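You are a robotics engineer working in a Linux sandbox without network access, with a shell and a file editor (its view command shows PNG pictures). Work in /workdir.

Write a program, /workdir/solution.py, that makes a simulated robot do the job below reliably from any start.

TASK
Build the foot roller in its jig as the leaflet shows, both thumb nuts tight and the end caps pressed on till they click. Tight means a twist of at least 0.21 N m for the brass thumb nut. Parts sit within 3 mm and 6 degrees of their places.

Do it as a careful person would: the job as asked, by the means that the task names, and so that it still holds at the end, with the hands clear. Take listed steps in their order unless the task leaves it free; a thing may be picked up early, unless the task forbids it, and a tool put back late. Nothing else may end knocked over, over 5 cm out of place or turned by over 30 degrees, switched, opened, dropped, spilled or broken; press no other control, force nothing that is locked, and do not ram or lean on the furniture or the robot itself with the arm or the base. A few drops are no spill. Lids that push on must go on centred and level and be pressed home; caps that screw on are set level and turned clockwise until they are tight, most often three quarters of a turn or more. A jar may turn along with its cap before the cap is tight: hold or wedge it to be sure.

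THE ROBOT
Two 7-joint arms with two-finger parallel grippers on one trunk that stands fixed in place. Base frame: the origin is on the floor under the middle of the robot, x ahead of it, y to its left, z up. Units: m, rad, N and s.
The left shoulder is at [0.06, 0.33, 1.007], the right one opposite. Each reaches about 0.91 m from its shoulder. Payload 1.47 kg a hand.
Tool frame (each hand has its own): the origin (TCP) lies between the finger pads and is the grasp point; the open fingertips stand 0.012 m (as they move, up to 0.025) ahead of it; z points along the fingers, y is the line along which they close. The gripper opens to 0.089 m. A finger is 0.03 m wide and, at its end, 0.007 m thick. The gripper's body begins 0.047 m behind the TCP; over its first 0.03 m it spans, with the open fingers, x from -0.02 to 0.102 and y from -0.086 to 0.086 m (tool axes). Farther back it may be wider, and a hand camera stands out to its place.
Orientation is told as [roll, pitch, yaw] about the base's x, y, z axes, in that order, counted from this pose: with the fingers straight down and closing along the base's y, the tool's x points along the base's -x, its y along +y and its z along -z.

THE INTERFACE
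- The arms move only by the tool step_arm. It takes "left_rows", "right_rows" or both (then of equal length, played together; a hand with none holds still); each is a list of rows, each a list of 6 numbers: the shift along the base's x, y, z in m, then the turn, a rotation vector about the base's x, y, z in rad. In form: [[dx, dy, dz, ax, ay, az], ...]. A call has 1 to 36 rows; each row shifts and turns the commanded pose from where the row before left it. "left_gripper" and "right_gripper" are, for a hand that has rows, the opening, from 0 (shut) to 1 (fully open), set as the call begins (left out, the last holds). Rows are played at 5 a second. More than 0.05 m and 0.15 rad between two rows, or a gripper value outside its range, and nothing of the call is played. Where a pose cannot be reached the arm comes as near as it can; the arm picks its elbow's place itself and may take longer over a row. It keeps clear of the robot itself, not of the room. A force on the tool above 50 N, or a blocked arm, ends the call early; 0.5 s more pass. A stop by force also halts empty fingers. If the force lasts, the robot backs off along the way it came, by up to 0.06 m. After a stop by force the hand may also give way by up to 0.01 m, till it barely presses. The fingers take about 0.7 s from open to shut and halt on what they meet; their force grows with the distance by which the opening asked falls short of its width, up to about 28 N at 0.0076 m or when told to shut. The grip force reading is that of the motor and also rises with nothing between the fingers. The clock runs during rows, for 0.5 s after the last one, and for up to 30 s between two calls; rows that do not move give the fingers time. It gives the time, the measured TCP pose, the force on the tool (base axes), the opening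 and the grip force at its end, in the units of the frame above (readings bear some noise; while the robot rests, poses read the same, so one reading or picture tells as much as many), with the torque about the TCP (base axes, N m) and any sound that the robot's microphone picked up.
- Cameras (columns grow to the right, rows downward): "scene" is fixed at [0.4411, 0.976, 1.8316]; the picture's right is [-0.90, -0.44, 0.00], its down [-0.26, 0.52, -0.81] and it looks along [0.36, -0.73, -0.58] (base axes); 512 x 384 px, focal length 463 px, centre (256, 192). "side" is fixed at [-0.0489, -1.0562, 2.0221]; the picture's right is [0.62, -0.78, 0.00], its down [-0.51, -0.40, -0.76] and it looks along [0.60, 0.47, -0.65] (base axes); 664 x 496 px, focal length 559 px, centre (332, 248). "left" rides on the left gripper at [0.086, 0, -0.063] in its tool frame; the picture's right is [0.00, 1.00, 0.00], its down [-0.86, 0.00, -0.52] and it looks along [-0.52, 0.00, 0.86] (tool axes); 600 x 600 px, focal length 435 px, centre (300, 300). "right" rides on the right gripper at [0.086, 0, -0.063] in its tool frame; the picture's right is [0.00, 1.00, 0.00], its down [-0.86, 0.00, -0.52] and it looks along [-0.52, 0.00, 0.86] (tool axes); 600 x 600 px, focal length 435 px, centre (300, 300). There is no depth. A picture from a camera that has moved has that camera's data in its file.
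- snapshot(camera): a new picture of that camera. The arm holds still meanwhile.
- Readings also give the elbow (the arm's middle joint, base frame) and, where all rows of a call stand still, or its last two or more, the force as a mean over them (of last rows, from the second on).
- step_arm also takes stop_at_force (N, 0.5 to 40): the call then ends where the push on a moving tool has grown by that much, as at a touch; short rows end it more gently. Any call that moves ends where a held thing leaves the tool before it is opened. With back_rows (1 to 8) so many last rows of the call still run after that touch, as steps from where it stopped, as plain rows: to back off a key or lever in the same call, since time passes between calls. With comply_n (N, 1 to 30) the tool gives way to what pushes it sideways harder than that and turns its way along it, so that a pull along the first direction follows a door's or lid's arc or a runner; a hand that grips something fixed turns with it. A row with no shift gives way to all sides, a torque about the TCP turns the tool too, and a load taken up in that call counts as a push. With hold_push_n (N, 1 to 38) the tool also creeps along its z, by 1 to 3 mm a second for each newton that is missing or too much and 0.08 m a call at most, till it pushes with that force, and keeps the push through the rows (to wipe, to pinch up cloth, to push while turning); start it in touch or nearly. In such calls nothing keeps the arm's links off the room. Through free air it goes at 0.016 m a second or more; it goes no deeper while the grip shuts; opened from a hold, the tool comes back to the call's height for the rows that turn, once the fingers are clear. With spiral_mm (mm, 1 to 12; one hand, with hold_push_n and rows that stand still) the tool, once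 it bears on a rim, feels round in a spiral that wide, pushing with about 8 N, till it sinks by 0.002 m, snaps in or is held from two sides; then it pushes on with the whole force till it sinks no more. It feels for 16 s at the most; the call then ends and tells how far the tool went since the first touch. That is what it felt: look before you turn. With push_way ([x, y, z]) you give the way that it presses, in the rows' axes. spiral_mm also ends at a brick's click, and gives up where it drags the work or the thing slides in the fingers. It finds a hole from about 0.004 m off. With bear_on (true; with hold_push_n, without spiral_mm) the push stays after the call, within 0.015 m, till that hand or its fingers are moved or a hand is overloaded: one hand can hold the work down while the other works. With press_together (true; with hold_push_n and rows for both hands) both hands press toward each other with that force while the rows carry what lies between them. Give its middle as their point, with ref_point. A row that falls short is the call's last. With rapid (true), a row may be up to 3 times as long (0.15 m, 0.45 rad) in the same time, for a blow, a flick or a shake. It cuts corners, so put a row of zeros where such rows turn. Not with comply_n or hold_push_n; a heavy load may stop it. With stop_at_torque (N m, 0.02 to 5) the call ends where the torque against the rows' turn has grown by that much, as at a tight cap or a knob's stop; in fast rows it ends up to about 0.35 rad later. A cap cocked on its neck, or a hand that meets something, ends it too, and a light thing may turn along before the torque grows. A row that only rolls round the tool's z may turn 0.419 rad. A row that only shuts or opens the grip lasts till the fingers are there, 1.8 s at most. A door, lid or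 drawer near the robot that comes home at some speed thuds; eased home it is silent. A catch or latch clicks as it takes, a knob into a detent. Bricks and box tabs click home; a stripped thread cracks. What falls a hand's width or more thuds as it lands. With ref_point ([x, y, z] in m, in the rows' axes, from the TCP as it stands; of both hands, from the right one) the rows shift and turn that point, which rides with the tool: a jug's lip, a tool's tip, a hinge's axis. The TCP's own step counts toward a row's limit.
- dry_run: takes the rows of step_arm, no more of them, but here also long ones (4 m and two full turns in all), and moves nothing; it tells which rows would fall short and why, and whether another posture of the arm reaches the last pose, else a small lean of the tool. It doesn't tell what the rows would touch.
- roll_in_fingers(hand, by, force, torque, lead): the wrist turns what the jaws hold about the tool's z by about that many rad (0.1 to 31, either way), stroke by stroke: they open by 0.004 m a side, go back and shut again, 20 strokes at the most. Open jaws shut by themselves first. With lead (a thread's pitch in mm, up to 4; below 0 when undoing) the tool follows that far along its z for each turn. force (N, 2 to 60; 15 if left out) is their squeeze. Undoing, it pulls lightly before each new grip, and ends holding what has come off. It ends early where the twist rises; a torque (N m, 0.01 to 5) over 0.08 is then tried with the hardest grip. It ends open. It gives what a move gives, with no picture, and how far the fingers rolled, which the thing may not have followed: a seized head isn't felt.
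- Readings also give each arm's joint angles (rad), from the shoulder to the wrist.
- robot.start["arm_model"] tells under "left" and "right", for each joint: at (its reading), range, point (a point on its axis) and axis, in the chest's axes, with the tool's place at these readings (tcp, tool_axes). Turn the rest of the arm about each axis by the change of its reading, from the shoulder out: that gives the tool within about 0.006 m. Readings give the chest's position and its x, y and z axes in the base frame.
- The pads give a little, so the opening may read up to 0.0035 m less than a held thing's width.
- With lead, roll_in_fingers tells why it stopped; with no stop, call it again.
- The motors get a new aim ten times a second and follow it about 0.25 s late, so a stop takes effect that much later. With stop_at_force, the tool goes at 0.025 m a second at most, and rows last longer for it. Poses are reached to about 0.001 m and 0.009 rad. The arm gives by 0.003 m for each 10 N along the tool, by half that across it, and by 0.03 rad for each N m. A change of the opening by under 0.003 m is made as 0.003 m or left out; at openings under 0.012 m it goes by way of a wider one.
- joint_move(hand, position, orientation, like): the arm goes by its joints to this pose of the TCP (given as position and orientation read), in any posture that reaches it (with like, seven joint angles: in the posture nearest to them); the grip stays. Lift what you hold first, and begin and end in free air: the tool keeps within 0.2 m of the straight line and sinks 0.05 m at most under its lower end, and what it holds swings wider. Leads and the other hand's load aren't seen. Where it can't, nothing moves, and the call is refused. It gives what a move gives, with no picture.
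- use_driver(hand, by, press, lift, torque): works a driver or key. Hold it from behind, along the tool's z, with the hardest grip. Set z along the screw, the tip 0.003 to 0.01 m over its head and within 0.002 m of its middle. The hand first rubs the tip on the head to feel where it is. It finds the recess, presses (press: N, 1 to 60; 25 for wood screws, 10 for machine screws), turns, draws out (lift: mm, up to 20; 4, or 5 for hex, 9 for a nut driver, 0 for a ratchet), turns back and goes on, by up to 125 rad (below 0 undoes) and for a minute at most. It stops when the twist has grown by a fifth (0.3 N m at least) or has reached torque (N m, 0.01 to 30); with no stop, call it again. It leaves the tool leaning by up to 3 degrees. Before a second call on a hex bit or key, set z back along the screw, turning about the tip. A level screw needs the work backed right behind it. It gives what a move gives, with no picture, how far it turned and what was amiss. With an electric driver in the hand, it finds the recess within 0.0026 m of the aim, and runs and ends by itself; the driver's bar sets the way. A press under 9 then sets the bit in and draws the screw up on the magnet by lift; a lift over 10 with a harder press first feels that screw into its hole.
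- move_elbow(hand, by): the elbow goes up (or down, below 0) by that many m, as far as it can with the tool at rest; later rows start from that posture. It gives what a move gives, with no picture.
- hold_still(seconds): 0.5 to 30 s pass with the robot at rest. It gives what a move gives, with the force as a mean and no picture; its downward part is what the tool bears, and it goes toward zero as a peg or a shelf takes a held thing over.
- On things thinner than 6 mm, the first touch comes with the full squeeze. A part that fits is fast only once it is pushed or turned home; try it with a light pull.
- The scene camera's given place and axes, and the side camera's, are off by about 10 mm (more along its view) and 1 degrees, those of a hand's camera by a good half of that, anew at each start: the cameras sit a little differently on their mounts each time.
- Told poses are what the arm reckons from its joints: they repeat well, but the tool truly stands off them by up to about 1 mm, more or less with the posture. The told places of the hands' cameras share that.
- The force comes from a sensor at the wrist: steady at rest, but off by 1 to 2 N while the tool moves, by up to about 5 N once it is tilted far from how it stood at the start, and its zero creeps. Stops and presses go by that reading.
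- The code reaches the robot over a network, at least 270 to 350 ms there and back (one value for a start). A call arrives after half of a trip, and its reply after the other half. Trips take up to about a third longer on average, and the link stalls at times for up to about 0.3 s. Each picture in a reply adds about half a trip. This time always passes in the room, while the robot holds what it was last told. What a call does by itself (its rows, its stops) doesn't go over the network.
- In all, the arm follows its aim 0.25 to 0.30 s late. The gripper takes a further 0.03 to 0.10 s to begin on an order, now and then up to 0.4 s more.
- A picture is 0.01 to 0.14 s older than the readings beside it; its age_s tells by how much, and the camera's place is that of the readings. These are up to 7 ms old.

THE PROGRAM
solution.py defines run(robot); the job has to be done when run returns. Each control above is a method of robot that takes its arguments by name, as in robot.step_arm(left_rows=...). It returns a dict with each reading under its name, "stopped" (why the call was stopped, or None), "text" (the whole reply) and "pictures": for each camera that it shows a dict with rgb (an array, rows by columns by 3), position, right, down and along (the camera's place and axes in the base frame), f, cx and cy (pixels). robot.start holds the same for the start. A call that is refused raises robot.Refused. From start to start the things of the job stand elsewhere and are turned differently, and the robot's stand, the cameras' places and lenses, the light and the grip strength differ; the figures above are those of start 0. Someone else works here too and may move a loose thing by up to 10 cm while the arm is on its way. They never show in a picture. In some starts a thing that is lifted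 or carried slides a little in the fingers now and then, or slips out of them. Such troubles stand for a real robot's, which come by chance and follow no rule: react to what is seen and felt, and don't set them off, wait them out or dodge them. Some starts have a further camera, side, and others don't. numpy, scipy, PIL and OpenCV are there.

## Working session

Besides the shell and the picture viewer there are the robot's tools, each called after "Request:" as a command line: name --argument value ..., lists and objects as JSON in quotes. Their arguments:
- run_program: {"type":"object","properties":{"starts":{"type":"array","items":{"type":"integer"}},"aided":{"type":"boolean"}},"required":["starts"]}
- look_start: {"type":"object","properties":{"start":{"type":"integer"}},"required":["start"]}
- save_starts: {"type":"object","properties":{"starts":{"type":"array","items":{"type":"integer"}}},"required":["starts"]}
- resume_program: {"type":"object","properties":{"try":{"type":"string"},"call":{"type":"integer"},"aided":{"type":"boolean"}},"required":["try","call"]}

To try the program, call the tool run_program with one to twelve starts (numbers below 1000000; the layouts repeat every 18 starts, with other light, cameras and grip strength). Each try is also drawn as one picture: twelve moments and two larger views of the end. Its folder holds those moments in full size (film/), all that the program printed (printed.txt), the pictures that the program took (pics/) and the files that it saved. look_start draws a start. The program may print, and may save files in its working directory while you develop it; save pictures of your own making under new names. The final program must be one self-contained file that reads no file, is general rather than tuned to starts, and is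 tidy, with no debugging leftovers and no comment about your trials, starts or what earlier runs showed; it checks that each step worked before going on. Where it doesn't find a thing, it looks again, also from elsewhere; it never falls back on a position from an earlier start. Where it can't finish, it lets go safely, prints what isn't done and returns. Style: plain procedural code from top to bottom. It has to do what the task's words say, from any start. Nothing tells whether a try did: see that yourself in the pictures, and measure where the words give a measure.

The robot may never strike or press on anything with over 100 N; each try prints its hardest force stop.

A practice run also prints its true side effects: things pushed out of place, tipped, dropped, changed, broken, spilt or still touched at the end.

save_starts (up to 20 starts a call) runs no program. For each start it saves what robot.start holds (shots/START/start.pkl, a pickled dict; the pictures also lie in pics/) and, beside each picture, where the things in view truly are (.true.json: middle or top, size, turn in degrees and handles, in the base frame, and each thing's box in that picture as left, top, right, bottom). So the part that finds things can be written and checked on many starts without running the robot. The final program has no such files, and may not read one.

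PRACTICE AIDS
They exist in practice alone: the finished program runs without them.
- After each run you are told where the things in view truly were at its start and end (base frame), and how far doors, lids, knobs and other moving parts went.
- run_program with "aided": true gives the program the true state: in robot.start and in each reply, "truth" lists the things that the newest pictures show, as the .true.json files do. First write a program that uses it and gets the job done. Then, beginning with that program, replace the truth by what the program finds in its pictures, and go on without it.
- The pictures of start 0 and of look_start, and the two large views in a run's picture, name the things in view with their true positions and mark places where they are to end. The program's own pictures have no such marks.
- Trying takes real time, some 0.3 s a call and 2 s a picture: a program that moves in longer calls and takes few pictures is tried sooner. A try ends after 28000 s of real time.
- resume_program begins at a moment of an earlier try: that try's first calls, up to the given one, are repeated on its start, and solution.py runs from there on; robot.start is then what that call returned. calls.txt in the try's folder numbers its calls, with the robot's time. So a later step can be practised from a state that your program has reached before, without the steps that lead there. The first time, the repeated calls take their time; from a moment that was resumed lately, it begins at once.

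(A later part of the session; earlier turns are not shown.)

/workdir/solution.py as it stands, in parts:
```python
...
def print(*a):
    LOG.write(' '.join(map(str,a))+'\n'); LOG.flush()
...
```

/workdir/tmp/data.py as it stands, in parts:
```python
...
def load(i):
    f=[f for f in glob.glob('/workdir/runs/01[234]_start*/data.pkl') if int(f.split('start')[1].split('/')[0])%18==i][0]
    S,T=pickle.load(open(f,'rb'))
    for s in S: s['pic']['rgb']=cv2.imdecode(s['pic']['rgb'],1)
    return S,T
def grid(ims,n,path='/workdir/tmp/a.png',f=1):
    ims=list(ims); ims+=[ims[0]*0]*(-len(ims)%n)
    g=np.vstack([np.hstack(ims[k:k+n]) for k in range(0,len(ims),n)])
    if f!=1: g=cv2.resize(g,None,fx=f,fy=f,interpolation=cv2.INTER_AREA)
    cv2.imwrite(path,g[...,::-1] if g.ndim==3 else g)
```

```bash
cd /workdir && ls . src tmp && cat src/a_base.py src/b_cam.py
```

```text
.:
pics
runs
shots
solution.py
src
start0
tmp

src:
a_base.py
b_cam.py

tmp:
a.png
b.png
ba.py
ba2.py
cal.pkl
cal.py
col.pkl
data.py
fg.py
geo.py
lib0.py
m0.png
m1.png
t_cal.py
t_col.py
truth.py
v.py
"""Builds the foot roller: three layers of rollers, the side bar, two thumb nuts, two end caps.

Each part is found and measured with the hand cameras, picked up, measured again in the hand,
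put in its place under force control and checked there. Units: m, rad, N; base frame unless noted.
"""
import cv2
import numpy as np
from scipy.ndimage import gaussian_filter1d, map_coordinates
from scipy.optimize import least_squares
from scipy.spatial.transform import Rotation

# ---------------------------------------------------------------- the robot and the kit

UP = np.array([0.0, 0.0, 1.0])
SIDE = {"left": 1, "right": -1}
TOOL_DOWN = np.diag([-1.0, 1.0, -1.0])
FULL_OPENING = 0.089
CAMERA_AT = np.array([0.086, 0.0, -0.063])
CAMERA_PITCH = 0.5435
CAMERA_AXES = np.array([[0, -np.cos(CAMERA_PITCH), -np.sin(CAMERA_PITCH)],
                        [1, 0, 0],
                        [0, -np.sin(CAMERA_PITCH), np.cos(CAMERA_PITCH)]])

TABLE_Z, TRAY_Z, PLATE_Z, BASE_Z, BAR_TOP_Z = 0.740, 0.749, 0.750, 0.768, 0.901
ROD_OFFSETS = (0.069, 0.023, -0.023, -0.069)
TIP_Z = (0.912, 0.9095, 0.9095, 0.912)

state = {}


# ---------------------------------------------------------------- geometry

def turn(vector):
    return Rotation.from_rotvec(vector).as_matrix()


def pose(position, axes=np.eye(3)):
    result = np.eye(4)
    result[:3, :3], result[:3, 3] = axes, position
    return result


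def shifted(frame, by):
    return pose(frame[:3, 3] + by, frame[:3, :3])


def apply(frame, points):
    return points @ frame[:3, :3].T + frame[:3, 3]


def unit(vectors):
    return vectors / np.linalg.norm(vectors, axis=-1, keepdims=True)


def lean(heading, tilt):
    """Tool axes with the fingers tilted from straight down toward a heading, camera on that side."""
    return Rotation.from_euler("ZYZ", [heading, -tilt, np.pi]).as_matrix() @ TOOL_DOWN


def ring(radius, z, count=36):
    angles = np.linspace(0, 2 * np.pi, count, endpoint=False)
    return np.c_[radius * np.cos(angles), radius * np.sin(angles), np.full(count, z)]


def fingertip_z(opening):
    """How far the fingertips stand ahead of the TCP; the fingers swing on 55 mm links."""
    return np.sqrt(0.055 ** 2 - (opening / 2 - 0.009) ** 2) - 0.0299


# ---------------------------------------------------------------- hand cameras

def project(camera, focal, points):
    seen = (points - camera[:3, 3]) @ camera[:3, :3]
    return seen[..., :2] / np.maximum(seen[..., 2:], 1e-3) * focal + 299.5


def sample(image, pixels):
    return map_coordinates(image, [pixels[..., 1], pixels[..., 0]], order=1, mode="nearest")


def steps_along(image, pixels, normals, reach):
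    """Offsets along each normal, and how steeply the image rises there."""
    offsets = np.arange(-reach - 3, reach + 3.1, 0.5)
    profiles = sample(image, pixels[:, None] + offsets[:, None] * normals[:, None])
    return offsets[6:-6], 2 * gaussian_filter1d(profiles, 2, axis=1, order=1)[:, 6:-6]


def peaks(offsets, scores):
    """Where each row of scores is highest, to a fraction of a step, and how high."""
    best = np.clip(scores.argmax(1), 1, len(offsets) - 2)
    before, top, after = (scores[np.arange(len(scores)), best + k] for k in (-1, 0, 1))
    fraction = np.clip(0.5 * (before - after) / np.minimum(before - 2 * top + after, -1e-9), -1, 1)
    return offsets[best] + 0.5 * fraction, top


def finger_outline():
    """Points on the outline of the open fingers, and a step along it from each (tool frame)."""
    lines = [((0.0157, 0.0035, -0.0027), (0.0157, 0.0065, -0.0027), 8),
             ((0.0157, 0.0068, -0.004), (0.0157, 0.0068, -0.015), 16),
             ((0.0073, 0.0139, -0.023), (0.0073, 0.0139, -0.034), 16),
             ((-0.011, 0, -0.0015), (0.011, 0, -0.0015), 24),
             ((-0.0147, 0, -0.030), (-0.0147, 0, -0.007), 24)]
    points = np.vstack([np.linspace(a, b, n) for a, b, n in lines])
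    points += [0, FULL_OPENING / 2, fingertip_z(FULL_OPENING)]
    steps = np.vstack([np.tile(unit(np.subtract(b, a)), (n, 1)) for a, b, n in lines]) * 1e-4
    return np.vstack([points, points * [1, -1, 1]]), np.vstack([steps, steps * [-1, 1, -1]])


def calibrate(pictures):
    """From pictures of the table past the open fingers: the camera's true mount and the table's colour."""
    colours = np.vstack([p["rgb"][::4, ::4].reshape(-1, 3) for p in pictures]).astype(float)
    greenness = (2 * colours[:, 1] - colours[:, 0] - colours[:, 2]) / (colours.sum(1) + 150)
    low, high = np.percentile(greenness, [60, 92])
    table = np.median(colours[(greenness >= low) & (greenness <= high)], axis=0)

    grey = np.percentile([p["rgb"].mean(2) for p in pictures], 65, axis=0) / table.mean()
    grey, focal = np.minimum(grey, 0.8), pictures[0]["f"]
    points, steps = finger_outline()

    def mount(error):
        return pose(CAMERA_AT + CAMERA_AXES @ error[:3], CAMERA_AXES @ turn(error[3:6]))

    def outline(error):
        pixels = project(mount(error), focal, points)
        along = unit(project(mount(error), focal, points + steps) - pixels)
        return pixels, along[:, ::-1] * [1, -1]

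    def contrast(error):
        pixels, normals = outline(error)
        return np.mean(sample(grey, pixels + 5 * normals) - sample(grey, pixels - 5 * normals))

    lateral = np.arange(-0.012, 0.0121, 0.0015)
    error = max((np.array([x, y, z, 0, 0, 0, 0]) for x in lateral for y in lateral
                 for z in np.arange(-0.024, 0.025, 0.004)), key=contrast)
    for reach in (10, 6, 3, 2, 2):
        pixels, normals = outline(error)
        offsets, strength = peaks(*steps_along(grey, pixels, normals, reach))
        edges = pixels + offsets[:, None] * normals
        good = (strength > 0.03) & (pixels.min(1) > 6) & (pixels.max(1) < 593)

        def misfit(trial):
            apart = ((project(mount(trial), focal, points) - edges) * normals).sum(1) + trial[6]
            return np.r_[apart[good], trial[3:6] / 0.03, trial[6] / 0.5]

        error = least_squares(misfit, error, loss="soft_l1", f_scale=reach / 10, x_scale="jac").x
    return mount(error), table, np.mean(np.abs(misfit(error)) < 0.7) * good.mean()
```

```bash
cd /workdir && cat tmp/lib0.py tmp/data.py tmp/t_cal.py tmp/t_col.py tmp/ba.py; cat solution.py | head -120
```

```text
import numpy as np, pickle, time
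from scipy.spatial.transform import Rotation as Rot
np.set_printoptions(precision=4,suppress=True,linewidth=160)
R0=np.diag([-1.,1,-1]); UP=np.array([0,0,1.])
def Rm(rpy): return Rot.from_euler('xyz',rpy).as_matrix()@R0
def lean(az,tilt,roll=0): return Rot.from_euler('ZYZ',[az,-tilt,np.pi+roll]).as_matrix()@R0
st={}; shots=[]; RB=[None]
def tipz(w): return np.sqrt(.055**2-(w/2-.009)**2)-.0299
def note(h,r,tag=''):
    st.update(r)
    KN=('mean force','position','orientation','force','wrist_torque','width','gripper_force','joint angles','elbow')
    extra=[l for l in r['text'].split('\n') if not l.startswith(tuple(a+'_'+b+':' for a in('left','right') for b in KN)+('chest','time_s','left joints','right joints','stopped in'))]
    print(f"{st['time_s']:.0f}",tag,st[h+'_position'],'F',st.get(h+'_force'),'T',st[h+'_wrist_torque'],'w',st[h+'_width'],st[h+'_gripper_force'],r['stopped'] or '',*extra)
    return r
def go(h,p,Rb=None,g=None,v=0.04,tag='',hold=2,**k):
    p0=np.array(st[h+'_position']); Ra=Rm(st[h+'_orientation'])
    if Rb is None: Rb=Ra
    d=np.array(p)-p0; w=Rot.from_matrix(Rb@Ra.T).as_rotvec()
    n=min(36-hold,int(max(np.linalg.norm(d)/v,np.linalg.norm(w)/0.12))+1)
    kw={h+'_rows':[list(np.r_[d,w]/n)]*n+[[0.]*6]*hold}
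    if g is not None: kw[h+'_gripper']=g
    return note(h,RB[0].step_arm(**kw,**k),tag)
def rows(h,rs,g=None,tag='',**k):
    kw={h+'_rows':[list(map(float,r)) for r in rs]}
    if g is not None: kw[h+'_gripper']=g
    return note(h,RB[0].step_arm(**kw,**k),tag)
def grip(h,w,tag='grip'): return rows(h,[[0]*6],w/.089,tag)
def snap(h,tag=''):
    r=RB[0].snapshot(camera=h)
    shots.append((h,r['pictures'][h],dict(((k,v) for k,v in st.items() if k not in('pictures','arm_model')),tag=tag,truth=r.get('truth'))))
    pickle.dump(shots,open('shots.pkl','wb'))
    return r.get('truth')
def near(T,p):
    t=min(T,key=lambda t:np.linalg.norm(np.array(t['centre'])-p)); return t['name'],t['centre'],t['tilt']
def begin(robot):
    RB[0]=robot; st.update(robot.start)
def unwind(h):
    s=1 if h=='left' else -1
    go(h,[0.45,s*0.45,1.08],Rm([0,0,-s*np.sign(st[h+'_joint angles'][6])*1.6]))
    go(h,[0.5,s*0.45,1.05],lean(0,.5))
def find(T,name,p):
    return np.array(min([t for t in T if name in t['name']],key=lambda t:np.linalg.norm(np.array(t['centre'])-p))['centre'])
def pick(h,name,p,R,w,up,off=np.zeros(3)):
    for k in range(3):
        go(h,np.r_[p[:2],.9]+off,R,(w+.016)/.089); T=snap(h,'hover'); q=find(T,name,p)
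        if np.linalg.norm(q[:2]-p[:2])>.005: p=q; continue
        go(h,q+UP*up+off,R,v=.01,tag='down',stop_at_force=8); grip(h,0)
        ok=st[h+'_width']>w-.005
        go(h,q+UP*(up+.02)+off,R,v=.01,tag='lift')
        if ok: return q
import pickle,cv2,numpy as np,glob
def load(i):
    f=[f for f in glob.glob('/workdir/runs/01[234]_start*/data.pkl') if int(f.split('start')[1].split('/')[0])%18==i][0]
    S,T=pickle.load(open(f,'rb'))
    for s in S: s['pic']['rgb']=cv2.imdecode(s['pic']['rgb'],1)
    return S,T
def grid(ims,n,path='/workdir/tmp/a.png',f=1):
    ims=list(ims); ims+=[ims[0]*0]*(-len(ims)%n)
    g=np.vstack([np.hstack(ims[k:k+n]) for k in range(0,len(ims),n)])
    if f!=1: g=cv2.resize(g,None,fx=f,fy=f,interpolation=cv2.INTER_AREA)
    cv2.imwrite(path,g[...,::-1] if g.ndim==3 else g)
import sys,time; sys.path.insert(0,'tmp')
from data import *
exec(open('src/a_base.py').read()+open('src/b_cam.py').read())
np.set_printoptions(precision=2,suppress=True,linewidth=200)
out={}
for i in range(18):
    S,T=load(i)
    for h in ('right','left'):
        sv=[s['pic'] for s in S if s['hand']==h and s['tag'] in('first','survey')]
        t=time.time(); M,tb,q=calibrate(sv); out[i,h]=(M,tb)
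        print(i,h[0],CAMERA_AXES.T@(M[:3,3]-CAMERA_AT)*1000,np.degrees(Rotation.from_matrix(CAMERA_AXES.T@M[:3,:3]).as_rotvec()),tb,'%.2f %.1fs'%(q,time.time()-t))
pickle.dump(out,open('tmp/cal.pkl','wb'))
import sys,time; sys.path.insert(0,'tmp')
from data import *
exec(open('src/a_base.py').read()+open('src/b_cam.py').read())
cal=pickle.load(open('tmp/cal.pkl','rb'))
def camera(p,M): return pose(p['position'],np.c_[p['right'],p['down'],p['along']])@np.linalg.inv(pose(CAMERA_AT,CAMERA_AXES))@M
D={}
rng=np.random.default_rng(0)
for i in range(18):
    S,T=load(i)
    for s in S:
        if s['tag'][0] not in('high','low','oblique'): continue
        p=s['pic']; M,tb=cal[i,s['hand']]; C=camera(p,M)
        n,c=s['tag'][1:]
        t=[t for t in s['truth'] if t['name']==n]
        if not t: continue
        t=min(t,key=lambda t:np.linalg.norm(np.subtract(t['centre'],c))); c=np.array(t['centre'])
        u=project(C,435,c); d=np.linalg.norm(C[:3,3]-c); r=t['size'][1]/2*435/d
        Y,X=np.mgrid[:600,:600]; rr=np.hypot(X-u[0],Y-u[1])/r
        if 'roller' in n and t['tilt']<5: ub=project(C,435,c+UP*.019); ok=np.hypot(X-ub[0],Y-ub[1])>.33*r
        else: ok=True
        im=cv2.GaussianBlur(p['rgb'].astype('f'),(0,0),1)
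        def add(k,m):
            px=im[m]
            if len(px): D.setdefault(k,[]).append(np.c_[px[rng.integers(len(px),size=150)],np.tile(tb,(150,1))])
        add(n[:4],(rr<.85)&ok)
        if 'bar' not in n and s['tag'][0]!='low': add('bg',(rr>1.5)&(rr<1.9))
pickle.dump(D,open('tmp/col.pkl','wb'))
im=np.full((700,1400,3),255,np.uint8)
cols=dict(bg=(150,150,150),ribb=(220,170,60),side=(255,120,0),stud=(120,50,20),jade=(0,170,0),bras=(255,0,255),blac=(0,0,0))
for k,c in cols.items():
    A=np.vstack(D[k]); L=np.log((A[:,:3]+4)/(A[:,3:]+4)); a=L[:,0]-L[:,1]; b=L[:,2]-L[:,1]; l=L[:,1]
    for x,y,z in zip(a,b,l):
        cv2.circle(im,(int(350+x*300),int(250-y*300)),0,c,-1); cv2.circle(im,(int(1050+x*300),int(120-z*200)),0,c,-1)
for v in np.arange(-1,1.1,.5):
    cv2.line(im,(int(350+v*300),0),(int(350+v*300),700),(200,200,255)); cv2.line(im,(0,int(250-v*300)),(700,int(250-v*300)),(200,200,255))
    cv2.line(im,(int(1050+v*300),0),(int(1050+v*300),700),(200,200,255)); cv2.line(im,(700,int(120-(v-.5)*200)),(1400,int(120-(v-.5)*200)),(200,200,255))
grid([im],1)
import sys; sys.path.insert(0,'tmp')
from cal import *
def disc(img,pos,R,P,r,reach=7,sign=1):
    """centre (px) of a bright horizontal disc"""
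    g=img.astype('f')[...,2]*sign
    a=np.linspace(0,2*np.pi,24,endpoint=False); C=np.c_[np.cos(a),np.sin(a),0*a]
    u0=proj(pos,R,P); ring=proj(pos,R,P+C*r)-u0
    if u0.min()<20 or u0.max()>580: return None
    d=np.stack(np.meshgrid(np.arange(-reach,reach+.1,.5),np.arange(-reach,reach+.1,.5)),-1).reshape(-1,1,2)
    smp=lambda q:map_coordinates(g,[q[...,1],q[...,0]],order=1)
    sc=np.percentile(smp(u0+d+ring*.7)-smp(u0+d+ring*1.25),20,axis=1)
    k=sc.argmax()
    if sc[k]<25: return None
    u=u0+d[k,0]; n=ring/np.linalg.norm(ring,axis=1)[:,None]
    for _ in range(2):
        e,st=edges(g,u+ring,n,1.5,-1)
        x=np.linalg.lstsq(np.c_[n,np.ones(24)],((e-u-ring)*n).sum(1),rcond=None)[0]; u=u+x[:2]
    return u,x[2]/np.linalg.norm(ring,axis=1).mean()*r+r
def toolpose(h,p,s,mode):
    if mode=='tcp': return np.array(s[h+'_position']),Rm(s[h+'_orientation'])
    R=np.c_[p['right'],p['down'],p['along']]@CAMR.T
    return p['position']-R@CAMP,R
def cam(h,p,s,m,mode):
    t,R=toolpose(h,p,s,mode); c,Q=mount(m); return t+R@c,R@Q
if __name__=='__main__':
  S=pickle.load(open('runs/004_start0/shots.pkl','rb'))
  m=np.array([.0008,.002,.0033,.01,0,.0015])
  X=np.array([[.73,y,.91] for y in (-.131,-.177,-.223,-.269)])
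  for i in (0,6,8,10,12,13,17,20,21,22,25):
    h,p,s=S[i]; a,Ra=toolpose(h,p,s,'tcp'); b,Rb=toolpose(h,p,s,'cam')
    print(i,(b-a)*1000,Rot.from_matrix(Rb@Ra.T).as_rotvec()*1000)
  obs=[]
  for i in range(6,20):
    h,p,s=S[i]
    for k in range(4):
        o=disc(p['rgb'],*cam(h,p,s,m,'cam'),X[k],.0023,12)
        if o: obs.append((i,k,o[0],o[1]))
  print(len(obs),[np.median([o[3] for o in obs if o[1]==k]) for k in range(4)])
  for mode in ('tcp','cam'):
    def res(x): return np.concatenate([proj(*cam(*S[i],x[:6],mode),x[6:18].reshape(4,3)[k],435+(x[18] if len(x)>18 else 0))-u for i,k,u,r in obs])
    for ff in ([],[0]):
      s=least_squares(res,np.r_[m,X.ravel(),ff],loss='soft_l1',f_scale=.5,x_scale='jac')
      print(mode,s.x[:3]*1000,np.degrees(s.x[3:6]),np.median(abs(s.fun)),s.x[18:]);print(s.x[6:18].reshape(4,3).T)
    r=s.fun.reshape(-1,2)
    print(' '.join(str(np.median([q for q,o in zip(r,obs) if o[0]==i],0).round(1)) for i in sorted({o[0] for o in obs})))
import numpy as np, pickle, time
from scipy.spatial.transform import Rotation as Rot
np.set_printoptions(precision=4,suppress=True,linewidth=160)
R0=np.diag([-1.,1,-1]); UP=np.array([0,0,1.])
def Rm(rpy): return Rot.from_euler('xyz',rpy).as_matrix()@R0
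def lean(az,tilt,roll=0): return Rot.from_euler('ZYZ',[az,-tilt,np.pi+roll]).as_matrix()@R0
st={}; shots=[]; RB=[None]
def tipz(w): return np.sqrt(.055**2-(w/2-.009)**2)-.0299
def note(h,r,tag=''):
    st.update(r)
    KN=('mean force','position','orientation','force','wrist_torque','width','gripper_force','joint angles','elbow')
    extra=[l for l in r['text'].split('\n') if not l.startswith(tuple(a+'_'+b+':' for a in('left','right') for b in KN)+('chest','time_s','left joints','right joints','stopped in'))]
    print(f"{st['time_s']:.0f}",tag,st[h+'_position'],'F',st.get(h+'_force'),'T',st[h+'_wrist_torque'],'w',st[h+'_width'],st[h+'_gripper_force'],r['stopped'] or '',*extra)
    return r
def go(h,p,Rb=None,g=None,v=0.04,tag='',hold=2,**k):
    p0=np.array(st[h+'_position']); Ra=Rm(st[h+'_orientation'])
    if Rb is None: Rb=Ra
    d=np.array(p)-p0; w=Rot.from_matrix(Rb@Ra.T).as_rotvec()
    n=min(36-hold,int(max(np.linalg.norm(d)/v,np.linalg.norm(w)/0.12))+1)
    kw={h+'_rows':[list(np.r_[d,w]/n)]*n+[[0.]*6]*hold}
    if g is not None: kw[h+'_gripper']=g
    return note(h,RB[0].step_arm(**kw,**k),tag)
def rows(h,rs,g=None,tag='',**k):
    kw={h+'_rows':[list(map(float,r)) for r in rs]}
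    if g is not None: kw[h+'_gripper']=g
    return note(h,RB[0].step_arm(**kw,**k),tag)
def grip(h,w,tag='grip'): return rows(h,[[0]*6],w/.089,tag)
def snap(h,tag=''):
    r=RB[0].snapshot(camera=h)
    shots.append((h,r['pictures'][h],dict(((k,v) for k,v in st.items() if k not in('pictures','arm_model')),tag=tag,truth=r.get('truth'))))
    pickle.dump(shots,open('shots.pkl','wb'))
    return r.get('truth')
def near(T,p):
    t=min(T,key=lambda t:np.linalg.norm(np.array(t['centre'])-p)); return t['name'],t['centre'],t['tilt']
def begin(robot):
    RB[0]=robot; st.update(robot.start)
def unwind(h):
    s=1 if h=='left' else -1
    go(h,[0.45,s*0.45,1.08],Rm([0,0,-s*np.sign(st[h+'_joint angles'][6])*1.6]))
    go(h,[0.5,s*0.45,1.05],lean(0,.5))
def find(T,name,p):
    return np.array(min([t for t in T if name in t['name']],key=lambda t:np.linalg.norm(np.array(t['centre'])-p))['centre'])
def pick(h,name,p,R,w,up,off=np.zeros(3)):
    for k in range(3):
        go(h,np.r_[p[:2],.9]+off,R,(w+.016)/.089); T=snap(h,'hover'); q=find(T,name,p)
        if np.linalg.norm(q[:2]-p[:2])>.005: p=q; continue
        go(h,q+UP*up+off,R,v=.01,tag='down',stop_at_force=8); grip(h,0)
        ok=st[h+'_width']>w-.005
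        go(h,q+UP*(up+.02)+off,R,v=.01,tag='lift')
        if ok: return q
import cv2,time
LOG=open('log.txt','w')
def print(*a):
    LOG.write(' '.join(map(str,a))+'\n'); LOG.flush()
SH={'left':np.array([.06,.33,1.007]),'right':np.array([.06,-.33,1.007])}
def jm(h,p,R):
    d=np.array(p)-SH[h]; az=np.arctan2(d[1],d[0]); s=1 if h=='left' else -1
    c=R[:,0]+R[:,2]*.6; spin=np.arctan2(c[1],c[0])-az
    t=st['time_s']; t0=time.time()
    try: r=RB[0].joint_move(hand=h,position=list(map(float,p)),orientation=list(map(float,Rot.from_matrix(R@R0).as_euler('xyz'))),like=[-s*az,.3,0,1.3,0,.8,s*spin])
    except RB[0].Refused as e: print('REFUSED',h,p,e); return False
    note(h,r,'jm'); print('   dt %.1f'%(st['time_s']-t),'err',(np.array(st[h+'_position'])-p)*1000,'az %.2f spin %.2f tilt %.2f'%(az,spin,np.arccos(-R[2,2])),st[h+'_joint angles']); return True
def shot(h,tag):
    r=RB[0].snapshot(camera=h); p=dict(r['pictures'][h]); p['rgb']=cv2.imencode('.png',p['rgb'])[1]
    shots.append(dict(hand=h,pic=p,tag=tag,truth=r.get('truth'),width=st[h+'_width'],tcp=st[h+'_position'],rpy=st[h+'_orientation']))
    return r.get('truth')
def run(robot):
    begin(robot); rng=np.random.default_rng(int(abs(st['left_position'][0])*1e4))
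    T={}
    def add(L):
        for t in L: T[(t['name'],tuple(t['centre']))]=t
    add(robot.start['truth'])
    D=lean(0,.5435)
    jm('left',[.42,.5,1.1],D); jm('right',[.6,-.12,1.1],D); add(shot('right','first'))
    L=list(T.values())
    J=np.array([t for t in L if t['name'] in('axle frame','grey jig')][0]['centre']) if any(t['name'] in('axle frame','grey jig') for t in L) else np.array(max([t for t in L if 'nut' in t['name']],key=lambda t:t['centre'][1])['centre'])+[.122,.199,0]
    h='right'
    jm(h,[J[0]-.04,J[1]-.02,.97],lean(.2,.5435)); add(shot(h,'jig'))
    jm(h,[J[0]-.06,J[1],.96],lean(0,.8)); add(shot(h,'jig'))
    jm(h,[J[0]-.06,J[1],1.02],lean(0,1.25)); add(shot(h,'leaflet'))
    for h,ys in (('right',(-.17,-.37)),('left',(.15,.35))):
        for y in ys:
            jm(h,[J[0]-.085,J[1]+y,1.05],D); add(shot(h,'survey'))
        if h=='right': jm(h,[.42,-.5,1.1],D)
    jm(h,[.42,.5,1.1],D)
    L=[t for t in T.values() if any(k in t['name'] for k in('roller','nut','cap','bar')) and 'board' not in t['name']]
    for h in ('right','left'):
        mine=[t for t in L if (t['centre'][1]>J[1])==(h=='left')]
        odd=[t for t in mine if t['tilt']>2]
        sel=list(odd)
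        for kind in ('ribbed','studded','jade','nut','cap','cap','bar'):
            c=[t for t in mine if kind in t['name'] and t not in sel]
            if c: sel.append(c[rng.integers(len(c))])
        for t in sel:
            c=np.array(t['centre']); d=c-SH[h]; az=np.arctan2(d[1],d[0])
            a=az+rng.uniform(-.6,.6); tl=rng.uniform(.5,.85); R=lean(a,tl)
            if 'bar' in t['name']: R=lean(az,.54)
            tag=(t['name'],tuple(t['centre']))
            if not jm(h,np.r_[c[:2],.97],R): continue
            shot(h,('high',)+tag)
            if t in odd:
                for s in (1,-1):
                    Q=lean(az+s*.8,1.0); cam=c-Q@np.array([-.517,0,.856])*.32
                    if jm(h,cam-Q@np.array([.086,0,-.063]),Q): shot(h,('oblique',)+tag)
                jm(h,np.r_[c[:2],.97],R)
            if 'bar' not in t['name']:
                go(h,c+UP*.062,R,(t['size'][0]+.014)/.089); shot(h,('low',)+tag); print('    ',st[h+'_joint angles'])
                go(h,np.r_[c[:2],.97],R,1.)
        jm(h,[.42,SH[h][1]*1.5,1.1],D)
    pickle.dump((shots,list(T.values())),open('data.pkl','wb'))
```

```bash
cd /workdir && cat tmp/truth.py && python -c "
import sys; sys.path.insert(0,'tmp')
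from data import *
S,T=load(3)
for s in S: print(s['hand'],s['tag'],s['width'],s['tcp'],s['rpy'])
for t in T: print(t)
print({k:v for k,v in S[0]['pic'].items() if k!='rgb'})
grid([s['pic']['rgb'] for s in S[:12]],4,f=.7)
"
```

```text
import json,glob
def truth(i):
    T={}
    for f in sorted(glob.glob(f'/workdir/shots/{i}/pics/*.true.json')):
        for t in json.load(open(f))['things']:
            T[(t['name'],tuple(t['centre']))]=t
    return [T[k] for k in sorted(T)]
if __name__=='__main__':
    from collections import Counter
    for i in range(18):
        T=truth(i)
        print(i,dict(Counter(t['name'] for t in T)))
        print('   ',{(t['name'],tuple(t['size']),tuple(t['foot_top_z'])) for t in T})
right first 0.0889 [0.6001, -0.1198, 1.0997] [-0.002, 0.539, -3.14]
right jig 0.0889 [0.6399, -0.1703, 0.9701] [0.004, 0.543, -2.941]
right jig 0.0889 [0.6204, -0.1498, 0.9598] [-0.004, 0.8, -3.14]
right leaflet 0.0889 [0.6194, -0.1502, 1.02] [0.002, 1.251, 3.142]
right survey 0.0889 [0.5947, -0.3204, 1.0501] [-0.005, 0.548, 3.138]
right survey 0.0889 [0.5952, -0.5206, 1.0499] [-0.004, 0.537, -3.14]
left survey 0.0889 [0.5955, -0.0006, 1.0501] [0.004, 0.541, -3.14]
left survey 0.0889 [0.5958, 0.1989, 1.0504] [0.0, 0.543, -3.142]
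right ('high', 'studded roller', (0.628, -0.562, 0.768)) 0.0889 [0.6282, -0.562, 0.9704] [0.002, 0.725, 3.101]
right ('low', 'studded roller', (0.628, -0.562, 0.768)) 0.0539 [0.6281, -0.5615, 0.8291] [0.0, 0.722, 3.091]
right ('high', 'brass thumb nut', (0.558, -0.42, 0.758)) 0.0889 [0.5583, -0.4199, 0.97] [0.001, 0.604, 2.845]
right ('low', 'brass thumb nut', (0.558, -0.42, 0.758)) 0.0416 [0.5575, -0.4207, 0.8201] [-0.005, 0.607, 2.84]
right ('high', 'black end cap', (0.558, -0.491, 0.757)) 0.0886 [0.5582, -0.4908, 0.9701] [0.002, 0.773, -2.935]
right ('low', 'black end cap', (0.558, -0.491, 0.757)) 0.0325 [0.5579, -0.4915, 0.8188] [-0.004, 0.78, -2.93]
right ('high', 'side bar', (0.702, -0.564, 0.757)) 0.0889 [0.7021, -0.564, 0.9699] [0.0, 0.541, 2.791]
left ('high', 'jade roller', (0.531, 0.194, 0.759)) 0.0889 [0.531, 0.1939, 0.9702] [-0.004, 0.799, 2.629]
left ('oblique', 'jade roller', (0.531, 0.194, 0.759)) 0.0889 [0.4141, 0.1273, 0.9396] [0.0, 1.0, -2.622]
left ('oblique', 'jade roller', (0.531, 0.194, 0.759)) 0.0889 [0.4674, 0.3126, 0.9398] [-0.004, 1.002, 2.059]
left ('low', 'jade roller', (0.531, 0.194, 0.759)) 0.0539 [0.5317, 0.1948, 0.8214] [0.001, 0.801, 2.636]
left ('high', 'ribbed roller', (0.592, 0.27, 0.768)) 0.0889 [0.5919, 0.2704, 0.9699] [-0.002, 0.78, 3.051]
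left ('low', 'ribbed roller', (0.592, 0.27, 0.768)) 0.0539 [0.5919, 0.2694, 0.8299] [0.0, 0.782, 3.054]
left ('high', 'studded roller', (0.673, 0.119, 0.768)) 0.0889 [0.6729, 0.1185, 0.9697] [0.002, 0.754, 2.899]
left ('low', 'studded roller', (0.673, 0.119, 0.768)) 0.0539 [0.6728, 0.1193, 0.8302] [0.0, 0.756, 2.903]
left ('high', 'jade roller', (0.745, 0.132, 0.759)) 0.0889 [0.7451, 0.132, 0.9695] [0.0, 0.584, 2.667]
left ('low', 'jade roller', (0.745, 0.132, 0.759)) 0.0539 [0.7447, 0.1321, 0.8215] [0.0, 0.584, 2.667]
{'name': 'ribbed roller', 'centre': [0.592, 0.27, 0.768], 'size': [0.04, 0.038, 0.038], 'yaw': -88.0, 'tilt': 0, 'foot_top_z': [0.749, 0.787]}
{'name': 'studded roller', 'centre': [0.673, 0.119, 0.768], 'size': [0.04, 0.038, 0.038], 'yaw': 32.0, 'tilt': 0, 'foot_top_z': [0.749, 0.787]}
{'name': 'studded roller', 'centre': [0.628, -0.491, 0.768], 'size': [0.04, 0.038, 0.038], 'yaw': -90.0, 'tilt': 0, 'foot_top_z': [0.749, 0.787]}
{'name': 'ribbed roller', 'centre': [0.6, 0.057, 0.768], 'size': [0.04, 0.038, 0.038], 'yaw': -88.0, 'tilt': 0, 'foot_top_z': [0.749, 0.787]}
{'name': 'studded roller', 'centre': [0.628, -0.349, 0.768], 'size': [0.04, 0.038, 0.038], 'yaw': -90.0, 'tilt': 0, 'foot_top_z': [0.749, 0.787]}
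{'name': 'jade roller', 'centre': [0.531, 0.194, 0.759], 'size': [0.04, 0.038, 0.038], 'yaw': -108.0, 'tilt': 83, 'foot_top_z': [0.732, 0.786]}
{'name': 'jade roller', 'centre': [0.745, 0.132, 0.759], 'size': [0.04, 0.038, 0.038], 'yaw': 151.0, 'tilt': 0, 'foot_top_z': [0.74, 0.778]}
{'name': 'studded roller', 'centre': [0.628, -0.562, 0.768], 'size': [0.04, 0.038, 0.038], 'yaw': -90.0, 'tilt': 0, 'foot_top_z': [0.749, 0.787]}
{'name': 'ribbed roller', 'centre': [0.665, 0.203, 0.768], 'size': [0.04, 0.038, 0.038], 'yaw': 42.0, 'tilt': 0, 'foot_top_z': [0.749, 0.787]}
{'name': 'studded roller', 'centre': [0.628, -0.42, 0.768], 'size': [0.04, 0.038, 0.038], 'yaw': -90.0, 'tilt': 0, 'foot_top_z': [0.749, 0.787]}
{'name': 'studded roller', 'centre': [0.597, 0.128, 0.768], 'size': [0.04, 0.038, 0.038], 'yaw': -88.0, 'tilt': 0, 'foot_top_z': [0.749, 0.787]}
{'name': 'ribbed roller', 'centre': [0.691, 0.048, 0.768], 'size': [0.04, 0.038, 0.038], 'yaw': 136.0, 'tilt': 0, 'foot_top_z': [0.749, 0.787]}
{'name': 'side bar', 'centre': [0.702, -0.564, 0.757], 'size': [0.215, 0.05, 0.016], 'yaw': -82.0, 'tilt': 0, 'foot_top_z': [0.749, 0.765]}
{'name': 'brass thumb nut', 'centre': [0.558, -0.349, 0.758], 'size': [0.028, 0.027, 0.019], 'yaw': 90.0, 'tilt': 0, 'foot_top_z': [0.749, 0.768]}
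{'name': 'black end cap', 'centre': [0.558, -0.491, 0.757], 'size': [0.018, 0.018, 0.016], 'yaw': 90.0, 'tilt': 0, 'foot_top_z': [0.749, 0.764]}
{'name': 'brass thumb nut', 'centre': [0.558, -0.42, 0.758], 'size': [0.028, 0.027, 0.019], 'yaw': 90.0, 'tilt': 0, 'foot_top_z': [0.749, 0.768]}
{'name': 'axle frame', 'centre': [0.68, -0.15, 0.832], 'size': [0.215, 0.05, 0.161], 'yaw': -90.0, 'tilt': 0, 'foot_top_z': [0.752, 0.913]}
{'position': array([ 0.6419, -0.1202,  1.1996]), 'right': array([-2.0e-04, -1.0e+00, -2.5e-03]), 'down': array([-1.0e+00,  2.0e-04,  2.1e-03]), 'along': array([-0.0021,  0.0025, -1.    ]), 'f': 435.0, 'cx': 300.0, 'cy': 300.0, 'age_s': 0.031}
```

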